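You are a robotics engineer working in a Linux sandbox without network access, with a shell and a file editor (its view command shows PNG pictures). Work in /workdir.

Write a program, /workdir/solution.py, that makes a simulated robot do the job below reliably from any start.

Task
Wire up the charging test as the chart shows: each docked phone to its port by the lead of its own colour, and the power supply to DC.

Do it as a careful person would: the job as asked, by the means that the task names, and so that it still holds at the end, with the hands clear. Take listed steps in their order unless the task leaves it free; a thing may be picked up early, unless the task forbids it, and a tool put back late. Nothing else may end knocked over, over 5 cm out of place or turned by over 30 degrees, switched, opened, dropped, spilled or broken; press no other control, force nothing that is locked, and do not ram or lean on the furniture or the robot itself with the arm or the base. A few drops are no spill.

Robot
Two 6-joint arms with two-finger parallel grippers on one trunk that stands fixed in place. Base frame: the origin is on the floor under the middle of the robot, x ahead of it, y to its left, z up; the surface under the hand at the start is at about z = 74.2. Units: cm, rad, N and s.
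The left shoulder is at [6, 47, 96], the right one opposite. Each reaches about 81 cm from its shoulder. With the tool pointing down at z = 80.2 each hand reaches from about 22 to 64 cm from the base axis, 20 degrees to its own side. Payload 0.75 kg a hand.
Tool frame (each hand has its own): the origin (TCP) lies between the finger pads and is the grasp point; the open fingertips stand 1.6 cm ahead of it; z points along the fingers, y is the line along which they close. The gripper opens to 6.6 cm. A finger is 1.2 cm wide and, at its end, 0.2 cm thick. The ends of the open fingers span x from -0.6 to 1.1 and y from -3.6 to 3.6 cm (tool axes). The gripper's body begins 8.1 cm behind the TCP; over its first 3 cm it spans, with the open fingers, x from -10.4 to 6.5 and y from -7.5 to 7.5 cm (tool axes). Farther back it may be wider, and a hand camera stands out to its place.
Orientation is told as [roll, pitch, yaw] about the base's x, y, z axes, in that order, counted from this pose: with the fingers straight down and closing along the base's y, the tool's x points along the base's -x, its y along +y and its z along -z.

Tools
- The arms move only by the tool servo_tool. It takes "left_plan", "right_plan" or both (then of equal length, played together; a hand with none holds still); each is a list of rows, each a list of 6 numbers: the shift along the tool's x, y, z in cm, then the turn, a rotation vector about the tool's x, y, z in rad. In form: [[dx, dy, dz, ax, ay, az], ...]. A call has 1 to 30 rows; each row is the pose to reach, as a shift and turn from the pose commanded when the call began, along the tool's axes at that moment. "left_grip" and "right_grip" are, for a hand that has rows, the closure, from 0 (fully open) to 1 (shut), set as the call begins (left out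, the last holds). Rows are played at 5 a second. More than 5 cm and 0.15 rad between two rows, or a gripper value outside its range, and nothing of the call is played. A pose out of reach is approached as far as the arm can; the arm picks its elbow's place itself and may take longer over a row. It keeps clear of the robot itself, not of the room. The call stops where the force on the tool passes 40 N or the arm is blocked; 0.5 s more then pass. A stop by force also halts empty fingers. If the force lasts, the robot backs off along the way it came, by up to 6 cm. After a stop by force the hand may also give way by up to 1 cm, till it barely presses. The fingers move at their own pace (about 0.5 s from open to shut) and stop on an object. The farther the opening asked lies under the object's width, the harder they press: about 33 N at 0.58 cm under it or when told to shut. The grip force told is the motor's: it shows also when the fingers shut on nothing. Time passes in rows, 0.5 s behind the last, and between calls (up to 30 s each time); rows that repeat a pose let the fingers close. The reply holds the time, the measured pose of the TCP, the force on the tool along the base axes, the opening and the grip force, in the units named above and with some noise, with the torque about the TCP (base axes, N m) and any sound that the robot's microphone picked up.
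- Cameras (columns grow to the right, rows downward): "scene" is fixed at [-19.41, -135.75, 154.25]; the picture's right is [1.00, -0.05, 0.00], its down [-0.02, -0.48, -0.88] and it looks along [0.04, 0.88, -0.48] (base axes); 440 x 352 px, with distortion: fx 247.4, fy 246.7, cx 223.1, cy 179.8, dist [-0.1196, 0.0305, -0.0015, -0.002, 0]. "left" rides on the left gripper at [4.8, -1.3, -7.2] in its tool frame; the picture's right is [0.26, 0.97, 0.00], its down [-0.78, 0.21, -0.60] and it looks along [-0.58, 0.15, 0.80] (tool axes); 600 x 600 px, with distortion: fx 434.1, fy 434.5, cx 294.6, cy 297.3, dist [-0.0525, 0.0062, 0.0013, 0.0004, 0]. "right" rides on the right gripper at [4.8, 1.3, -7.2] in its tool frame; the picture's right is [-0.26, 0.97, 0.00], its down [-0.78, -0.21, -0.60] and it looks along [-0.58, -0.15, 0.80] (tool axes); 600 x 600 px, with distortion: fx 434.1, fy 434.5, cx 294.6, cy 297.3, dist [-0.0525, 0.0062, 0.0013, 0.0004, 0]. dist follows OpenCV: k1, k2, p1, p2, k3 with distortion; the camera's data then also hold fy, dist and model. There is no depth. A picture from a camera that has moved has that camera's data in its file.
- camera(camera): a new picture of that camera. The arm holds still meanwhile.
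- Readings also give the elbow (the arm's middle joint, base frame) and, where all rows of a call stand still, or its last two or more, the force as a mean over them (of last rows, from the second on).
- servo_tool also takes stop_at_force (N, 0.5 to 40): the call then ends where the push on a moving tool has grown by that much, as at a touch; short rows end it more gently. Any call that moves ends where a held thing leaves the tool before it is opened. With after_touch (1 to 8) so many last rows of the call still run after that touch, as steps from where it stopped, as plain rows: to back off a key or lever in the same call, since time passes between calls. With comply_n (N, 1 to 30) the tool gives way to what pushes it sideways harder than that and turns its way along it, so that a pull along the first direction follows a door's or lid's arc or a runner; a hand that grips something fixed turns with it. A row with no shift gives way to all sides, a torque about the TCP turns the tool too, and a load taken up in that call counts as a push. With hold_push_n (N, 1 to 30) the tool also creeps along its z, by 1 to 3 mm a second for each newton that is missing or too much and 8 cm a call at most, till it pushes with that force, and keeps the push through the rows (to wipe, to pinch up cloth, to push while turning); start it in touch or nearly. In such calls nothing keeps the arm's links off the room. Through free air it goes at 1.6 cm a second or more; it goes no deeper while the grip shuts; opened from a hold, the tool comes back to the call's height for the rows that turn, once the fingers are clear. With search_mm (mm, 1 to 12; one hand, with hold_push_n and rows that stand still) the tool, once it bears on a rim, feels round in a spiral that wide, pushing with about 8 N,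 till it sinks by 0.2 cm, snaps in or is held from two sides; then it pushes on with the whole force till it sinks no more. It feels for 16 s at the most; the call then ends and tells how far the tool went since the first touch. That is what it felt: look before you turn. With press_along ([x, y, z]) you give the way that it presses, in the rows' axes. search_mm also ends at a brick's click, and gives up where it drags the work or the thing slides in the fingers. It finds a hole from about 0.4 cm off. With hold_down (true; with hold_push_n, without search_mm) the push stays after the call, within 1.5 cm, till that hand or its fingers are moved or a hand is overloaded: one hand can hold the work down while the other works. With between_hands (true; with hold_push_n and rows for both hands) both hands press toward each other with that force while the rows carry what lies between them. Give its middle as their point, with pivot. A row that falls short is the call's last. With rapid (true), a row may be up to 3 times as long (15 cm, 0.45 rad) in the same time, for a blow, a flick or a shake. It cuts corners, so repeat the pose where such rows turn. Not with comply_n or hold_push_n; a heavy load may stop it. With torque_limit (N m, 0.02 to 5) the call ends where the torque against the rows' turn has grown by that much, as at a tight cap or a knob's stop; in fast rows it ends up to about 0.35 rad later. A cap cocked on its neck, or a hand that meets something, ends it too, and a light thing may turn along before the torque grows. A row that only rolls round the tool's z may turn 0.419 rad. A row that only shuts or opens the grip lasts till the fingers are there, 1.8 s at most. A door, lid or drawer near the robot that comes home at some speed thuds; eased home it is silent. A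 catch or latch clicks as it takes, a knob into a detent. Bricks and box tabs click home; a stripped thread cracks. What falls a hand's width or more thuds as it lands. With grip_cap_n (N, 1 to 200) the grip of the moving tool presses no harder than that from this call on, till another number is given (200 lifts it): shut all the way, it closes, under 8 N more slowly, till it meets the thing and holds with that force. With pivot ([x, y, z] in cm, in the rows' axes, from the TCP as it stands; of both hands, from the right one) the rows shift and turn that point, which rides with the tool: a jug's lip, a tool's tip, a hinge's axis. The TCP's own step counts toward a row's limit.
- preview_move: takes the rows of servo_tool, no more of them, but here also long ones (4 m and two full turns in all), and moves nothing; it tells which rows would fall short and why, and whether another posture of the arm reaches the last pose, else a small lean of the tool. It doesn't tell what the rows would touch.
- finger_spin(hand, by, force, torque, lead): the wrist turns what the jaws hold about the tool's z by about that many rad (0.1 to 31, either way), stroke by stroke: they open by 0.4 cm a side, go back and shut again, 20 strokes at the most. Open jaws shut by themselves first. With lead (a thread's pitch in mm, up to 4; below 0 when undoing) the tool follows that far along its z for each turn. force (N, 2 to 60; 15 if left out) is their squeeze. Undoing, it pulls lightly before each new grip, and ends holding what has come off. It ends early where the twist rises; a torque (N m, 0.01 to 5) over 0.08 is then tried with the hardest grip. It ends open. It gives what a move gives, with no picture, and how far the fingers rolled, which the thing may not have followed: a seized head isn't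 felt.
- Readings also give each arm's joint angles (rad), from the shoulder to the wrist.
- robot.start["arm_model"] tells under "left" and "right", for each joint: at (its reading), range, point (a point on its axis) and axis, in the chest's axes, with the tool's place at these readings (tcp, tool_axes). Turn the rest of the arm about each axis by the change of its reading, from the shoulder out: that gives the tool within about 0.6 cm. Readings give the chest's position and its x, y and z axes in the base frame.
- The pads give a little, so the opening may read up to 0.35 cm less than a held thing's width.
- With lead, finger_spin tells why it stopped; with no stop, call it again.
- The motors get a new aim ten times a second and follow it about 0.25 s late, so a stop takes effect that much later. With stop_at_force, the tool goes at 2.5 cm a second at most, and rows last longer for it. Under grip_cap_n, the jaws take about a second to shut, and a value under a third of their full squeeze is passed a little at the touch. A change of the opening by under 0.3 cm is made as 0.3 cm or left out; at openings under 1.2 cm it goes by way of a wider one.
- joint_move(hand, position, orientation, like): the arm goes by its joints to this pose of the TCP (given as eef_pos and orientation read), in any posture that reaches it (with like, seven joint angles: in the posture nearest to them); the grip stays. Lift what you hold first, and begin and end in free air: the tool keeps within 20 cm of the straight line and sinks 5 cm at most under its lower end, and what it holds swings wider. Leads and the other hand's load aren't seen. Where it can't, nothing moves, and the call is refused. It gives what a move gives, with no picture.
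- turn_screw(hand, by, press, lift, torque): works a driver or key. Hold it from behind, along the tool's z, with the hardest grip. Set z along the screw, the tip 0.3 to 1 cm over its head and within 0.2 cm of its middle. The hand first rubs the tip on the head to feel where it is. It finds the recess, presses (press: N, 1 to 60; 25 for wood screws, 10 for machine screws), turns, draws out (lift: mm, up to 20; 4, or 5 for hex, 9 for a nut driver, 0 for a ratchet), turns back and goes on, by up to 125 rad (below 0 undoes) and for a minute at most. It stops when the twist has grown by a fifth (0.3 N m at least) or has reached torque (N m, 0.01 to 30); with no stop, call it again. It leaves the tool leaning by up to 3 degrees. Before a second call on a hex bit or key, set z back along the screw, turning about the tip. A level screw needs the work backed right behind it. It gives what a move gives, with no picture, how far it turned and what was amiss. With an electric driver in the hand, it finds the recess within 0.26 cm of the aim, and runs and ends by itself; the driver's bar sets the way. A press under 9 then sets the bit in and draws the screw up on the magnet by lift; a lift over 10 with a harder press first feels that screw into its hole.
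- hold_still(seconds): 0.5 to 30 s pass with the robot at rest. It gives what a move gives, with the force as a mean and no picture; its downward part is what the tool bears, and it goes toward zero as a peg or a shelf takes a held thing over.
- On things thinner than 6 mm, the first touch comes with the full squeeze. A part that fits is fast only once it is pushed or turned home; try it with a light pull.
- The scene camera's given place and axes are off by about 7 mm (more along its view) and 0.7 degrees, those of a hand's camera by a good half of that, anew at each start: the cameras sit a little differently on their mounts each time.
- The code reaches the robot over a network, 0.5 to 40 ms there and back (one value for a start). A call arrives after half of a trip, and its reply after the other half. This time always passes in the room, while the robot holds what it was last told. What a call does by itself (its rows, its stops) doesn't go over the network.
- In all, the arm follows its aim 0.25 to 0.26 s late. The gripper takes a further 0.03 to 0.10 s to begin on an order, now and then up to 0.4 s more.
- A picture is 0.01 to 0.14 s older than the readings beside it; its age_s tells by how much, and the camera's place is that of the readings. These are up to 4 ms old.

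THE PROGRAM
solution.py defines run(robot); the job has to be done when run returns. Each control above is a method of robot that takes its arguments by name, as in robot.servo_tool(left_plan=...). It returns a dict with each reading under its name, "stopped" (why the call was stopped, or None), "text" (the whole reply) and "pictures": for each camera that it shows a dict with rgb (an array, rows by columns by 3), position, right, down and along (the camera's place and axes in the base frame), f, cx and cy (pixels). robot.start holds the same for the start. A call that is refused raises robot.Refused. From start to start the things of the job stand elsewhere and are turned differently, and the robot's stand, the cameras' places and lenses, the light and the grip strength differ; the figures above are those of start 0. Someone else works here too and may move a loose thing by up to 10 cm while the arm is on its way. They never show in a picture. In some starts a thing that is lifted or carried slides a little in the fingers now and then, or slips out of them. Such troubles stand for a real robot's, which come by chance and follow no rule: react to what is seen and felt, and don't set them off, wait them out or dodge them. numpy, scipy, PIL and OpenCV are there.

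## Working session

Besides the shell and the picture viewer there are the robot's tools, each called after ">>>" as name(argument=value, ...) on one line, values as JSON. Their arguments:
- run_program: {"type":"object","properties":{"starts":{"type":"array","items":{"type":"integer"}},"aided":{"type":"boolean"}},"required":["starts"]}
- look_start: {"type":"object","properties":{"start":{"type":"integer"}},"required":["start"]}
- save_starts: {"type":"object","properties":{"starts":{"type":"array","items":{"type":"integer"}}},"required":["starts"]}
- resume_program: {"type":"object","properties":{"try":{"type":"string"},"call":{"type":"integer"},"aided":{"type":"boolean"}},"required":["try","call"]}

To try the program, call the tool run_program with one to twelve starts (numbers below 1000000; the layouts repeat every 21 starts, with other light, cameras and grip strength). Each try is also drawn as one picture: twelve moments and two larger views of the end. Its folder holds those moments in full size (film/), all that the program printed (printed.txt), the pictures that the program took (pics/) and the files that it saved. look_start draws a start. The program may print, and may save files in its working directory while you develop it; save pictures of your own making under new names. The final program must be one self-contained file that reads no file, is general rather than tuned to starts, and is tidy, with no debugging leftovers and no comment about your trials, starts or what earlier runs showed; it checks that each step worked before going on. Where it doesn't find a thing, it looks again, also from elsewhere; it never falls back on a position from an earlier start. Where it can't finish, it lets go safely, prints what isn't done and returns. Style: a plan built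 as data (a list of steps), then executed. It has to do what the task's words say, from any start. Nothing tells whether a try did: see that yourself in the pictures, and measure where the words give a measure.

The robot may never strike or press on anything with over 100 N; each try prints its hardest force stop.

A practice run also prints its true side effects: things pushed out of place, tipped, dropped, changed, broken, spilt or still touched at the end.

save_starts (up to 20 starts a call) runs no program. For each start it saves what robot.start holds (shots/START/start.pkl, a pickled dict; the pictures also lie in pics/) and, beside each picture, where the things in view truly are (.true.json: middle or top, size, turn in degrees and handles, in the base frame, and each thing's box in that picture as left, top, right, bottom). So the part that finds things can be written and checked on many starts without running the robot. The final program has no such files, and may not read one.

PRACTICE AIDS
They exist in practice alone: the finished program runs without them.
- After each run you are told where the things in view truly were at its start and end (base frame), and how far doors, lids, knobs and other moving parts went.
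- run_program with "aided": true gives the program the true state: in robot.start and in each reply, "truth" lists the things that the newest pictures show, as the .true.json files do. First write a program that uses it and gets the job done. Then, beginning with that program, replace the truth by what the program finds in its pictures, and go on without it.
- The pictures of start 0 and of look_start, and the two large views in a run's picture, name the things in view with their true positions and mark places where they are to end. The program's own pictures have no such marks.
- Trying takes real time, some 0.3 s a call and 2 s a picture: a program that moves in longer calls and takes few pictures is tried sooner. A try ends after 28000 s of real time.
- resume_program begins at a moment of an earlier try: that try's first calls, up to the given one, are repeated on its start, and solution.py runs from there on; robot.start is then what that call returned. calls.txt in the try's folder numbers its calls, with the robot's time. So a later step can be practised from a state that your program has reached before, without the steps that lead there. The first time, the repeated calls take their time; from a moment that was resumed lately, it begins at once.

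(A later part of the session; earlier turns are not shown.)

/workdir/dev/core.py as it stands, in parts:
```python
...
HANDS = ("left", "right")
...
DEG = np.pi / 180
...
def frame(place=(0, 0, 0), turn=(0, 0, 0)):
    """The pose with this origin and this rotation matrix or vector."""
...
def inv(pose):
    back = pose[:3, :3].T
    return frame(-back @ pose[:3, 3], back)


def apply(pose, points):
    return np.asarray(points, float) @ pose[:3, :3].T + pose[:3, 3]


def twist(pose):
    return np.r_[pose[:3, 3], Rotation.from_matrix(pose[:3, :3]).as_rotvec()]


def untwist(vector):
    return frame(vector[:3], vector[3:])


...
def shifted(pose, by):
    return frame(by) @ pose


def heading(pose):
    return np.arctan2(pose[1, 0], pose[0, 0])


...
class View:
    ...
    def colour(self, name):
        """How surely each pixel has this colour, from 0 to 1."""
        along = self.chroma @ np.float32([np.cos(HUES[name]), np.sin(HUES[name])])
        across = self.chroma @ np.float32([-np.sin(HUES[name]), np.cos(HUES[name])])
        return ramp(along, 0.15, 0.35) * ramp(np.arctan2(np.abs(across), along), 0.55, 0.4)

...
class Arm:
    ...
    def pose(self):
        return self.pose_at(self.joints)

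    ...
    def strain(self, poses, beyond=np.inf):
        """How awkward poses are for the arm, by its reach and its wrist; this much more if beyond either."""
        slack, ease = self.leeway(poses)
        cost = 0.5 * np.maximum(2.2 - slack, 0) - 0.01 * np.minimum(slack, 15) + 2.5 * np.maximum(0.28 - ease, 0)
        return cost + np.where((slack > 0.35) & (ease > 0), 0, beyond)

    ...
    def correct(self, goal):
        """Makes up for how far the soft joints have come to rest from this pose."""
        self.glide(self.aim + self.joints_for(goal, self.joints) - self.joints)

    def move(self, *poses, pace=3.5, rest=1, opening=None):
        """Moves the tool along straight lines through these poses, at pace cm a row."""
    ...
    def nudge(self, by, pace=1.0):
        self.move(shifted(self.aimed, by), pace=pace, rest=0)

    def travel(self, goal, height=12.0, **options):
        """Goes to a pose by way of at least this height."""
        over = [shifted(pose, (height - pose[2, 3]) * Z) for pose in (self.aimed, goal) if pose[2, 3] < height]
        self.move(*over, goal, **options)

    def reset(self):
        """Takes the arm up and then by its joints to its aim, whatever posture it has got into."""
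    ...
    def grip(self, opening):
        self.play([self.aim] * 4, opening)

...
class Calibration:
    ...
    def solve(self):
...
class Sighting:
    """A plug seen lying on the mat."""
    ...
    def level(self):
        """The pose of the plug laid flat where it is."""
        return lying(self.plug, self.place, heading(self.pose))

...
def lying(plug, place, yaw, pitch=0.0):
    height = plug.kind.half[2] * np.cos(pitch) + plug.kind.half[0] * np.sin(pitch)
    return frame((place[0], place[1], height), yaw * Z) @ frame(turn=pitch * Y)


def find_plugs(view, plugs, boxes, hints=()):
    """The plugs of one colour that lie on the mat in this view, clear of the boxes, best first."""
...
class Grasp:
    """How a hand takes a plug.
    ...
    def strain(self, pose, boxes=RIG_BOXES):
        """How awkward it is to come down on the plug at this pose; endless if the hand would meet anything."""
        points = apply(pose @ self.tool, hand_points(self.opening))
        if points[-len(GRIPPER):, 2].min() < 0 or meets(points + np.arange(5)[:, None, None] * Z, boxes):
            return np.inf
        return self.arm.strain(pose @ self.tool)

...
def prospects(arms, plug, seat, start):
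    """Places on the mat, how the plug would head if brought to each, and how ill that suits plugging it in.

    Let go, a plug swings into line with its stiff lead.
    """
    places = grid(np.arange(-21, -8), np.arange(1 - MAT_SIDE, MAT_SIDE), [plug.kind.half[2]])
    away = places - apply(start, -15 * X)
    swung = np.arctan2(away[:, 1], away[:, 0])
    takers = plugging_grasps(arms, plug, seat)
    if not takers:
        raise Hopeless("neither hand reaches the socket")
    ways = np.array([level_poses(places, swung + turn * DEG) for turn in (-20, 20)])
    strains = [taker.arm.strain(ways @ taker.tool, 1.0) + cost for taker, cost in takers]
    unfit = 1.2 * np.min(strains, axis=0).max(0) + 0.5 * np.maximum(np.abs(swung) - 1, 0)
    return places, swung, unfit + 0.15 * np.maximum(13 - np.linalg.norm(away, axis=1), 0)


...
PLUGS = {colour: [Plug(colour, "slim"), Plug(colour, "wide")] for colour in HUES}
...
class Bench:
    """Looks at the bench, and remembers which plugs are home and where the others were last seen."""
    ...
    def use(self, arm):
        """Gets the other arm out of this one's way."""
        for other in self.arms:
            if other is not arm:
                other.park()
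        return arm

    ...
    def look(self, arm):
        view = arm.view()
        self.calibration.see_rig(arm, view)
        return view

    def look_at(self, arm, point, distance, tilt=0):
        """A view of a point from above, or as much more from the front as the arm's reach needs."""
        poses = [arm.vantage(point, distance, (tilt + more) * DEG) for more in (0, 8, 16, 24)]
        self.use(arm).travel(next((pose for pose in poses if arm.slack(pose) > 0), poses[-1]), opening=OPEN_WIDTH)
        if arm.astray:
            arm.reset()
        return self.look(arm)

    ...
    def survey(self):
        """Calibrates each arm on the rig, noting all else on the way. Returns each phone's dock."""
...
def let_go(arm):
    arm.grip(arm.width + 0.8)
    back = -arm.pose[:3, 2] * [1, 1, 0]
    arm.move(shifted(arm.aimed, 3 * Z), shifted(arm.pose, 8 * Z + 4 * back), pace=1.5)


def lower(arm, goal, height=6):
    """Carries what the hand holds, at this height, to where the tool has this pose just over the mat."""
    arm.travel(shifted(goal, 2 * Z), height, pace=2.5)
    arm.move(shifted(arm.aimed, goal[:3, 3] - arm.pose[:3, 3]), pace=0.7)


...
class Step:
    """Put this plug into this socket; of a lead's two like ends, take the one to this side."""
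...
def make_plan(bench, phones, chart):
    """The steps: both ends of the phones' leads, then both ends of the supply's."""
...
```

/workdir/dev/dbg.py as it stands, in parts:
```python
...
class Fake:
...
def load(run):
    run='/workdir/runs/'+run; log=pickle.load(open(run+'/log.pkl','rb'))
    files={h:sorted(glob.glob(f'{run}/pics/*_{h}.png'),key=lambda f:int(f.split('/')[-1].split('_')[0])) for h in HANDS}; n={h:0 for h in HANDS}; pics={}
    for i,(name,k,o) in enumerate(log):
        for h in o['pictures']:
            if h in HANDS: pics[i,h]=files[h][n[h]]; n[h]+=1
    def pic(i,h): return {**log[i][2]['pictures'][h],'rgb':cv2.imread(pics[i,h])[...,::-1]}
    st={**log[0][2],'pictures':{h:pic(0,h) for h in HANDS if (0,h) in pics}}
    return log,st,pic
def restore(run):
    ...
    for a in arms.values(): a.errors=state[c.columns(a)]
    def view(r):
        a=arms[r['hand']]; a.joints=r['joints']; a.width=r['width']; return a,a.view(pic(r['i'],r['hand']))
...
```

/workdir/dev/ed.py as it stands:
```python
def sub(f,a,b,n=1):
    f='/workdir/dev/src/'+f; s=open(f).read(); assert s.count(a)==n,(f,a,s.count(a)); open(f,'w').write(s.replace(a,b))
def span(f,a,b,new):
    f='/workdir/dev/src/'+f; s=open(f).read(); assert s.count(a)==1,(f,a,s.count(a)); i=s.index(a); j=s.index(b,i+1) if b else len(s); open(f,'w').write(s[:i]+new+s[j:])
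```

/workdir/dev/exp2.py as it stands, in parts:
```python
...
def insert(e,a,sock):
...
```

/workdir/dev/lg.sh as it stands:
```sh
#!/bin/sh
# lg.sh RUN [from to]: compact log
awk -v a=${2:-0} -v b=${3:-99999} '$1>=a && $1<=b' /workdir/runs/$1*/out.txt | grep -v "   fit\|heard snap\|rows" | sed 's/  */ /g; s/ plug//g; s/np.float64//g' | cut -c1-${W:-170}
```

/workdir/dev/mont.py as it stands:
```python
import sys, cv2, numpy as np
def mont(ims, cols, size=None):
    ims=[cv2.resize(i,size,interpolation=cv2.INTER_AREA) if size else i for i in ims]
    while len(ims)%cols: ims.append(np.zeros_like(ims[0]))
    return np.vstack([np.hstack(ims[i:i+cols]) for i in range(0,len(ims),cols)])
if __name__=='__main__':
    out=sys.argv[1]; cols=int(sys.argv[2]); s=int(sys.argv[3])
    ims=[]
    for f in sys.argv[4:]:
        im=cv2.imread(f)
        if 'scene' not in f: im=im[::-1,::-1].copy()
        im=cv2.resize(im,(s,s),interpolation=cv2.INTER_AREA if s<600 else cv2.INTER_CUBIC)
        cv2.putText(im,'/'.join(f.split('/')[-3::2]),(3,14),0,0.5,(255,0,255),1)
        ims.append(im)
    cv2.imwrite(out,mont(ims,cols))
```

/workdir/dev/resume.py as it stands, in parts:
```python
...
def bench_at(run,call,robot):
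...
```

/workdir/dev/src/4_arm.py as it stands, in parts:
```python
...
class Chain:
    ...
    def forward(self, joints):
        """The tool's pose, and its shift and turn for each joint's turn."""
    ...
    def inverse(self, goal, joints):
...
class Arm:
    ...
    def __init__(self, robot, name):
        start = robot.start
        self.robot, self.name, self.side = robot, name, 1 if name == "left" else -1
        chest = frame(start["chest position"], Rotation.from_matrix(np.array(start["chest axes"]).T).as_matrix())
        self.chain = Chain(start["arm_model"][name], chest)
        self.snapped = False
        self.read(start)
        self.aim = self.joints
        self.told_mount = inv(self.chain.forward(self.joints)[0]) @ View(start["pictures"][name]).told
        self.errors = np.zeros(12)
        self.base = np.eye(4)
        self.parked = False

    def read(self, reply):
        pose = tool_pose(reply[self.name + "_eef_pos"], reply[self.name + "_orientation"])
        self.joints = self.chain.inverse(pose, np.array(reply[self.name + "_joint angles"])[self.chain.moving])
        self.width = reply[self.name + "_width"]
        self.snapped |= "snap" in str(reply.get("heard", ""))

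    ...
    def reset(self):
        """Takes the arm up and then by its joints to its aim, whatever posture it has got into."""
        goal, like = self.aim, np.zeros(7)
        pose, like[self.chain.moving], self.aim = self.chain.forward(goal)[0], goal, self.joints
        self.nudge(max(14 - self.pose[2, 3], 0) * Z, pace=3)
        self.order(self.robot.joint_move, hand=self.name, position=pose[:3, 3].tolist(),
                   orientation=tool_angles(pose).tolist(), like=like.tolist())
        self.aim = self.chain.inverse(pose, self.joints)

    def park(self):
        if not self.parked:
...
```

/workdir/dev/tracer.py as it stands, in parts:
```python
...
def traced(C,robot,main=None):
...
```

```bash
cd /workdir/dev && python3 - <<'E'
from ed import *
f='8_ways.py'
sub(f,'taker.tool, 1.0) + cost for taker','taker.tool, 1.0) + 0.25 * cost for taker')
E
sh build.sh; python3 t16.py; W=200 sh lg.sh 023_start2 145 196; cat > ../solution.py <<'E'
import sys; sys.path.insert(0,'/workdir/dev')
import core, tracer, resume
from core import *
def main(robot):
    b=resume.bench_at('023_start2',163,robot); P=core.print
    plan=[Step(1,PLUGS['blue'][0],'bp',frame((0,-23.5,3.4)))]; b.home+=plan
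    a=b.arms[0]; b.arms[1].parked=False
    plug=PLUGS['blue'][1]
    v=b.look_at(a,np.array([-12,3,.5]),22)
    s=find_plugs(v,PLUGS['blue'],b.boxes)[0]; s=Sighting(plug,lying(plug,s.place,heading(s.pose)),1)
    for way in (1,-1):
        g=Grasp(a,plug,22*DEG,frame(.6*X),plug.kind.half[2],1.0)
        a.travel(shifted(s.level@g.tool,4*Z),10,opening=g.opening); b.look(a)
        goal=shifted(s.level@g.tool,1.1*Z); a.move(goal,pace=2); a.correct(goal); a.move(shifted(a.aimed,-1.2*Z),pace=.5); a.grip(0); b.look(a); P('w',a.width)
        goal=shifted(a.pose,.8*Z); a.grip(a.width+1.2); a.nudge(.8*Z); a.correct(goal); b.look(a)
        for k in range(4): a.nudge(way*.9*s.level[:3,1],pace=.6); b.look(a); P(a.pose[:3,3])
        a.nudge(4*Z); b.look(a)
        v=b.look_at(a,s.place,22)
        s=find_plugs(v,PLUGS['blue'],b.boxes)[0]; s=Sighting(plug,lying(plug,s.place,heading(s.pose)),1)
    a.reset(); P('reset',twist(inv(a.aimed)@a.pose)); a.nudge(3*Z); P('after',twist(inv(a.aimed)@a.pose),a.astray)
def run(robot): tracer.traced(core,robot,main)
E
sed -n 160,167p ../runs/023_start2/calls.txt | cut -c1-150
```

```text
0 0.9s bs yw rs(r 9 c0.4) rw bw ys(l 13 c0.6) gw(l 28 c1.5) gs DCNONE ly
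1 0.8s rs rw bw bs gw ys(l 29 c1.6) yw gs DC ly
2 0.9s bs rs rw bw ys(l 36 c1.8) yw gs gw DC ly?
3 0.9s yw bs rs(r 19 c1.0) rw bw ys gw(l 21 c1.2) gs DCNONE ly
4 0.7s rs rw bw bs ys(l 5 c1.2) yw gs gw DC ly
5 0.8s rw bw bs ys(l 18 c1.0) rs yw gw(l 24 c2.1) gs DC ly
6 1.0s bs yw rs(r 23 c1.5) bw rw gw(l 14 c0.7) ys gs DC/12 ly/17
7 0.8s bs(l 18 c1.2) rw bw gw ys rs yw gs DCNONE ly
8 0.7s rs yw rw bw bs ys gw(l 27 c1.2) gs DC ly
9 0.8s rs yw rw bw(r 21 c1.0) bs ys(l 13 c0.9) gw gs DCNONE ly
10 0.8s bs ys(l 20 c0.9) gs rs yw rw gw(l 18 c1.4) bw DC ly
11 0.8s rs gs/17 rw bw bs gw yw ys(l 29 c1.8) DC ly
12 1.0s rs(r 21 c1.7) rw bw bs gw yw(l 8 c0.7) ys(l 12 c1.1) gs DC ly/17
13 0.9s bw bs ys(l 9 c0.5) rw gw(l 25 c1.1) rs yw gs DC/12 ly/12
14 0.5s rw? bw ys(l 14 c0.5) yw gs/12 gw rsNONE bs? DC(r 20 c0.9) ly
15 1.0s bw(r 12 c0.7) bs ys(l 28 c1.7) rs yw rw gs/12 gw(l 23 c2.4) DC ly
16 1.0s bs gw yw rw(r 14 c1.0) gs/17 ys(l 25 c1.7) rs(r 12 c0.6) bw DC ly
17 0.9s bs rs ys(l 14 c0.6) yw rw bw gw(l 32 c1.5) gs DC ly
18 0.7s bs rw bw ys(l 34 c1.8) yw gw rs gs DC ly?
19 0.9s bs rs(r 21 c1.3) gs(l 8 c1.1) yw rw bw ys gw(l 21 c1.2) DC ly/17
20 0.9s rs rw bw bs gw yw gs ys(l 28 c1.6) DC ly/17
 145 seat red wide [0.01 0.02 0. ] 0.76
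 145 == STEP blue wide into port 3
 147 seen blue wide -11.6 -11.7 46 (1.01)
 150 pick right tilt 30 spot [0.6 0. ] gap 0.7 drag 0.0 [-11.62 -11.67 0.42 -0.35 1.09 45.95]
 158 gripped 1.61 [ 0.15 0.4 -0.01 -0.02 -0.48 -0.05]
 158 lower [-13.07 2.81 1.9 ] [ 0. -30. 70.42] 1.61
 165 seen blue wide -11.5 2.5 84 (0.44)
 165 pick left tilt 22 spot [0.6 0. ] gap 0.7 drag 0.0 [-11.53 2.52 0.43 -0.23 -0.88 83.95]
 178 !! blue wide into port 3: it did not lie flat
 180 seen blue wide -9.4 1.9 77 (0.46)
 180 pick left tilt 12 spot [0.2 0. ] gap 0.7 drag 0.0 [-9.35 1.86 0.44 -0.3 -1.22 76.69]
 194 !! blue wide into port 3: it did not lie flat
160 203.6 s servo_tool
161 205.1 s servo_tool
162 207.3 s servo_tool
163 211.4 s servo_tool
164 214.1 s servo_tool
165 214.2 s camera
166 218.5 s servo_tool
167 218.6 s camera
```

>>> resume_program(try="023_start2", call=163)

```text
start 2: the program ran to its end; ended at 275 s after 52 calls; force stops 0; side effects: none; picture: runs/024_start2/film.png
truly, at the start (base frame, cm): red lead middle [37.0, 9.4, 74.5]; red slim plug middle [48.8, 10.7, 74.6], turned -106.0 degrees; red wide plug middle [46.5, 2.1, 74.6], turned -106.0 degrees; green lead middle [26.2, 27.8, 74.1]; green slim plug middle [31.5, 38.5, 74.6], turned -49.0 degrees; green wide plug middle [37.5, 31.8, 74.6], turned -49.0 degrees; yellow lead middle [32.7, 17.5, 74.5]; yellow slim plug middle [40.5, 26.7, 74.6], turned -63.0 degrees; yellow wide plug middle [44.5, 18.6, 74.7], turned -61.0 degrees; blue lead middle [34.2, 1.3, 74.5]; blue slim plug middle [45.2, 6.0, 74.6], turned -89.0 degrees; blue wide plug middle [45.4, -3.0, 74.6], turned -90.0 degrees; black lead middle [39.2, -19.3, 74.4]; black round plug middle [50.6, -15.4, 74.7], turned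 -93.0 degrees; docked phone middle [64.0, -3.9, 77.6], turned -82.0 degrees; docked phone middle [65.4, -12.8, 77.6], turned -82.0 degrees
truly, at the end (base frame, cm): red lead middle [41.8, 20.5, 76.0]; red slim plug middle [50.4, 32.5, 77.6], turned -80.0 degrees; red wide plug middle [53.5, 12.8, 77.4], turned -82.0 degrees; yellow lead middle [34.2, 21.4, 74.5]; yellow slim plug middle [40.5, 26.7, 74.6], turned -66.0 degrees; yellow wide plug middle [43.7, 20.9, 74.6], turned -144.0 degrees; blue lead middle [44.2, -5.0, 76.9]; blue wide plug middle [41.5, 9.5, 75.0], turned -169.0 degrees; black lead middle [39.2, -19.4, 74.4]; docked phone middle [59.8, 24.8, 77.6], turned -82.0 degrees; docked phone middle [64.0, -3.9, 77.6], turned -82.0 degrees; docked phone middle [58.4, 33.7, 77.6], turned -82.0 degrees; docked phone middle [65.4, -12.8, 77.6], turned -82.0 degrees; freshly glued phone middle [59.1, -52.6, 76.1], turned -82.0 degrees; end stop middle [60.1, -63.1, 75.0], turned -82.0 degrees
10 w 0.79
16 [-12.48   2.93   1.89]
18 [-13.37   2.95   1.89]
20 [-14.28   2.95   1.87]
22 [-15.2    2.98   1.94]
33 w 0.79
39 [-13.9    1.82   2.77]
41 [-12.98   1.77   3.17]
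43 [-12.1    1.98   3.16]
45 [-11.14   2.25   3.04]
51 reset [ 0.18  0.17  1.02 -0.02  0.01  0.  ]
52 after [ 0.35  0.46  2.16 -0.04  0.02 -0.  ] False
```

```bash
cd /workdir/dev && RAW=1 CROP=100,200,500,600 python3 show.py 024_start2 6 266 0-60; python3 - <<'E'
from dbg import *
log,st,pic=load('024_start2')
for i in range(48,53):
    n,k,o=log[i]
    if 'left_eef_pos' in o: print(i,n,{a:b for a,b in k.items() if a!='left_plan'},k.get('left_plan',[None])[-1],o['left_eef_pos'],o['left_orientation'],o['stopped'])
E
```

```text
48 servo_tool {'left_grip': 0.0} [-3.829328130606271, 5.109763432958886, -6.21434226828994, 0.3410919236172424, 0.2648637533440261, 1.7204533107668691] [38.3, 9.84, 87.39] [0.035, -0.018, 0.079] None
50 servo_tool {} [-0.01576509220864608, 0.028354979095135846, -0.7396548832583392, -0.00012479354433504015, -0.00015636457533265056, -0.000589813974262812] [38.15, 10.04, 87.66] [0.045, -0.01, 0.08] None
51 joint_move {'hand': 'left', 'position': [38.34324805657998, 9.887783895501524, 88.3448980275224], 'orientation': [0.018836234774453012, -0.023646469822414806, 0.07985185357953642], 'like': [0.8658341242595646, 0.5587733882726907, 0.0, 1.349670990115811, -0.03133514824104608, 1.23510337896796, 0.9554645221326729]} None [38.14, 10.03, 87.33] [0.038, -0.012, 0.079] None
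52 servo_tool {} [-0.08012836436036253, 0.06587763456857232, -2.9991459647571475, -0.00047330591473022655, -0.0006011774618684026, -0.0025107193658178988] [37.94, 10.3, 89.19] [0.058, 0.0, 0.082] NoneTraceback (most recent call last):
  File "/workdir/dev/show.py", line 15, in <module>
    v=view(r); im=bgr(v)
  File "/workdir/dev/show.py", line 7, in view
    v=View(pic(r['i'],r['hand'])); v.camera=r['camera']; mask_fingers(v,inv(r['mount']),r['width'],6); return v
           ~~~^^^^^^^^^^^^^^^^^^
  File "/workdir/dev/dbg.py", line 31, in pic
    def pic(i,h): return {**log[i][2]['pictures'][h],'rgb':cv2.imread(pics[i,h])[...,::-1]}
                            ~~~~~~~~~~~~~~~~~~~~~^^^
KeyError: 'left'
```

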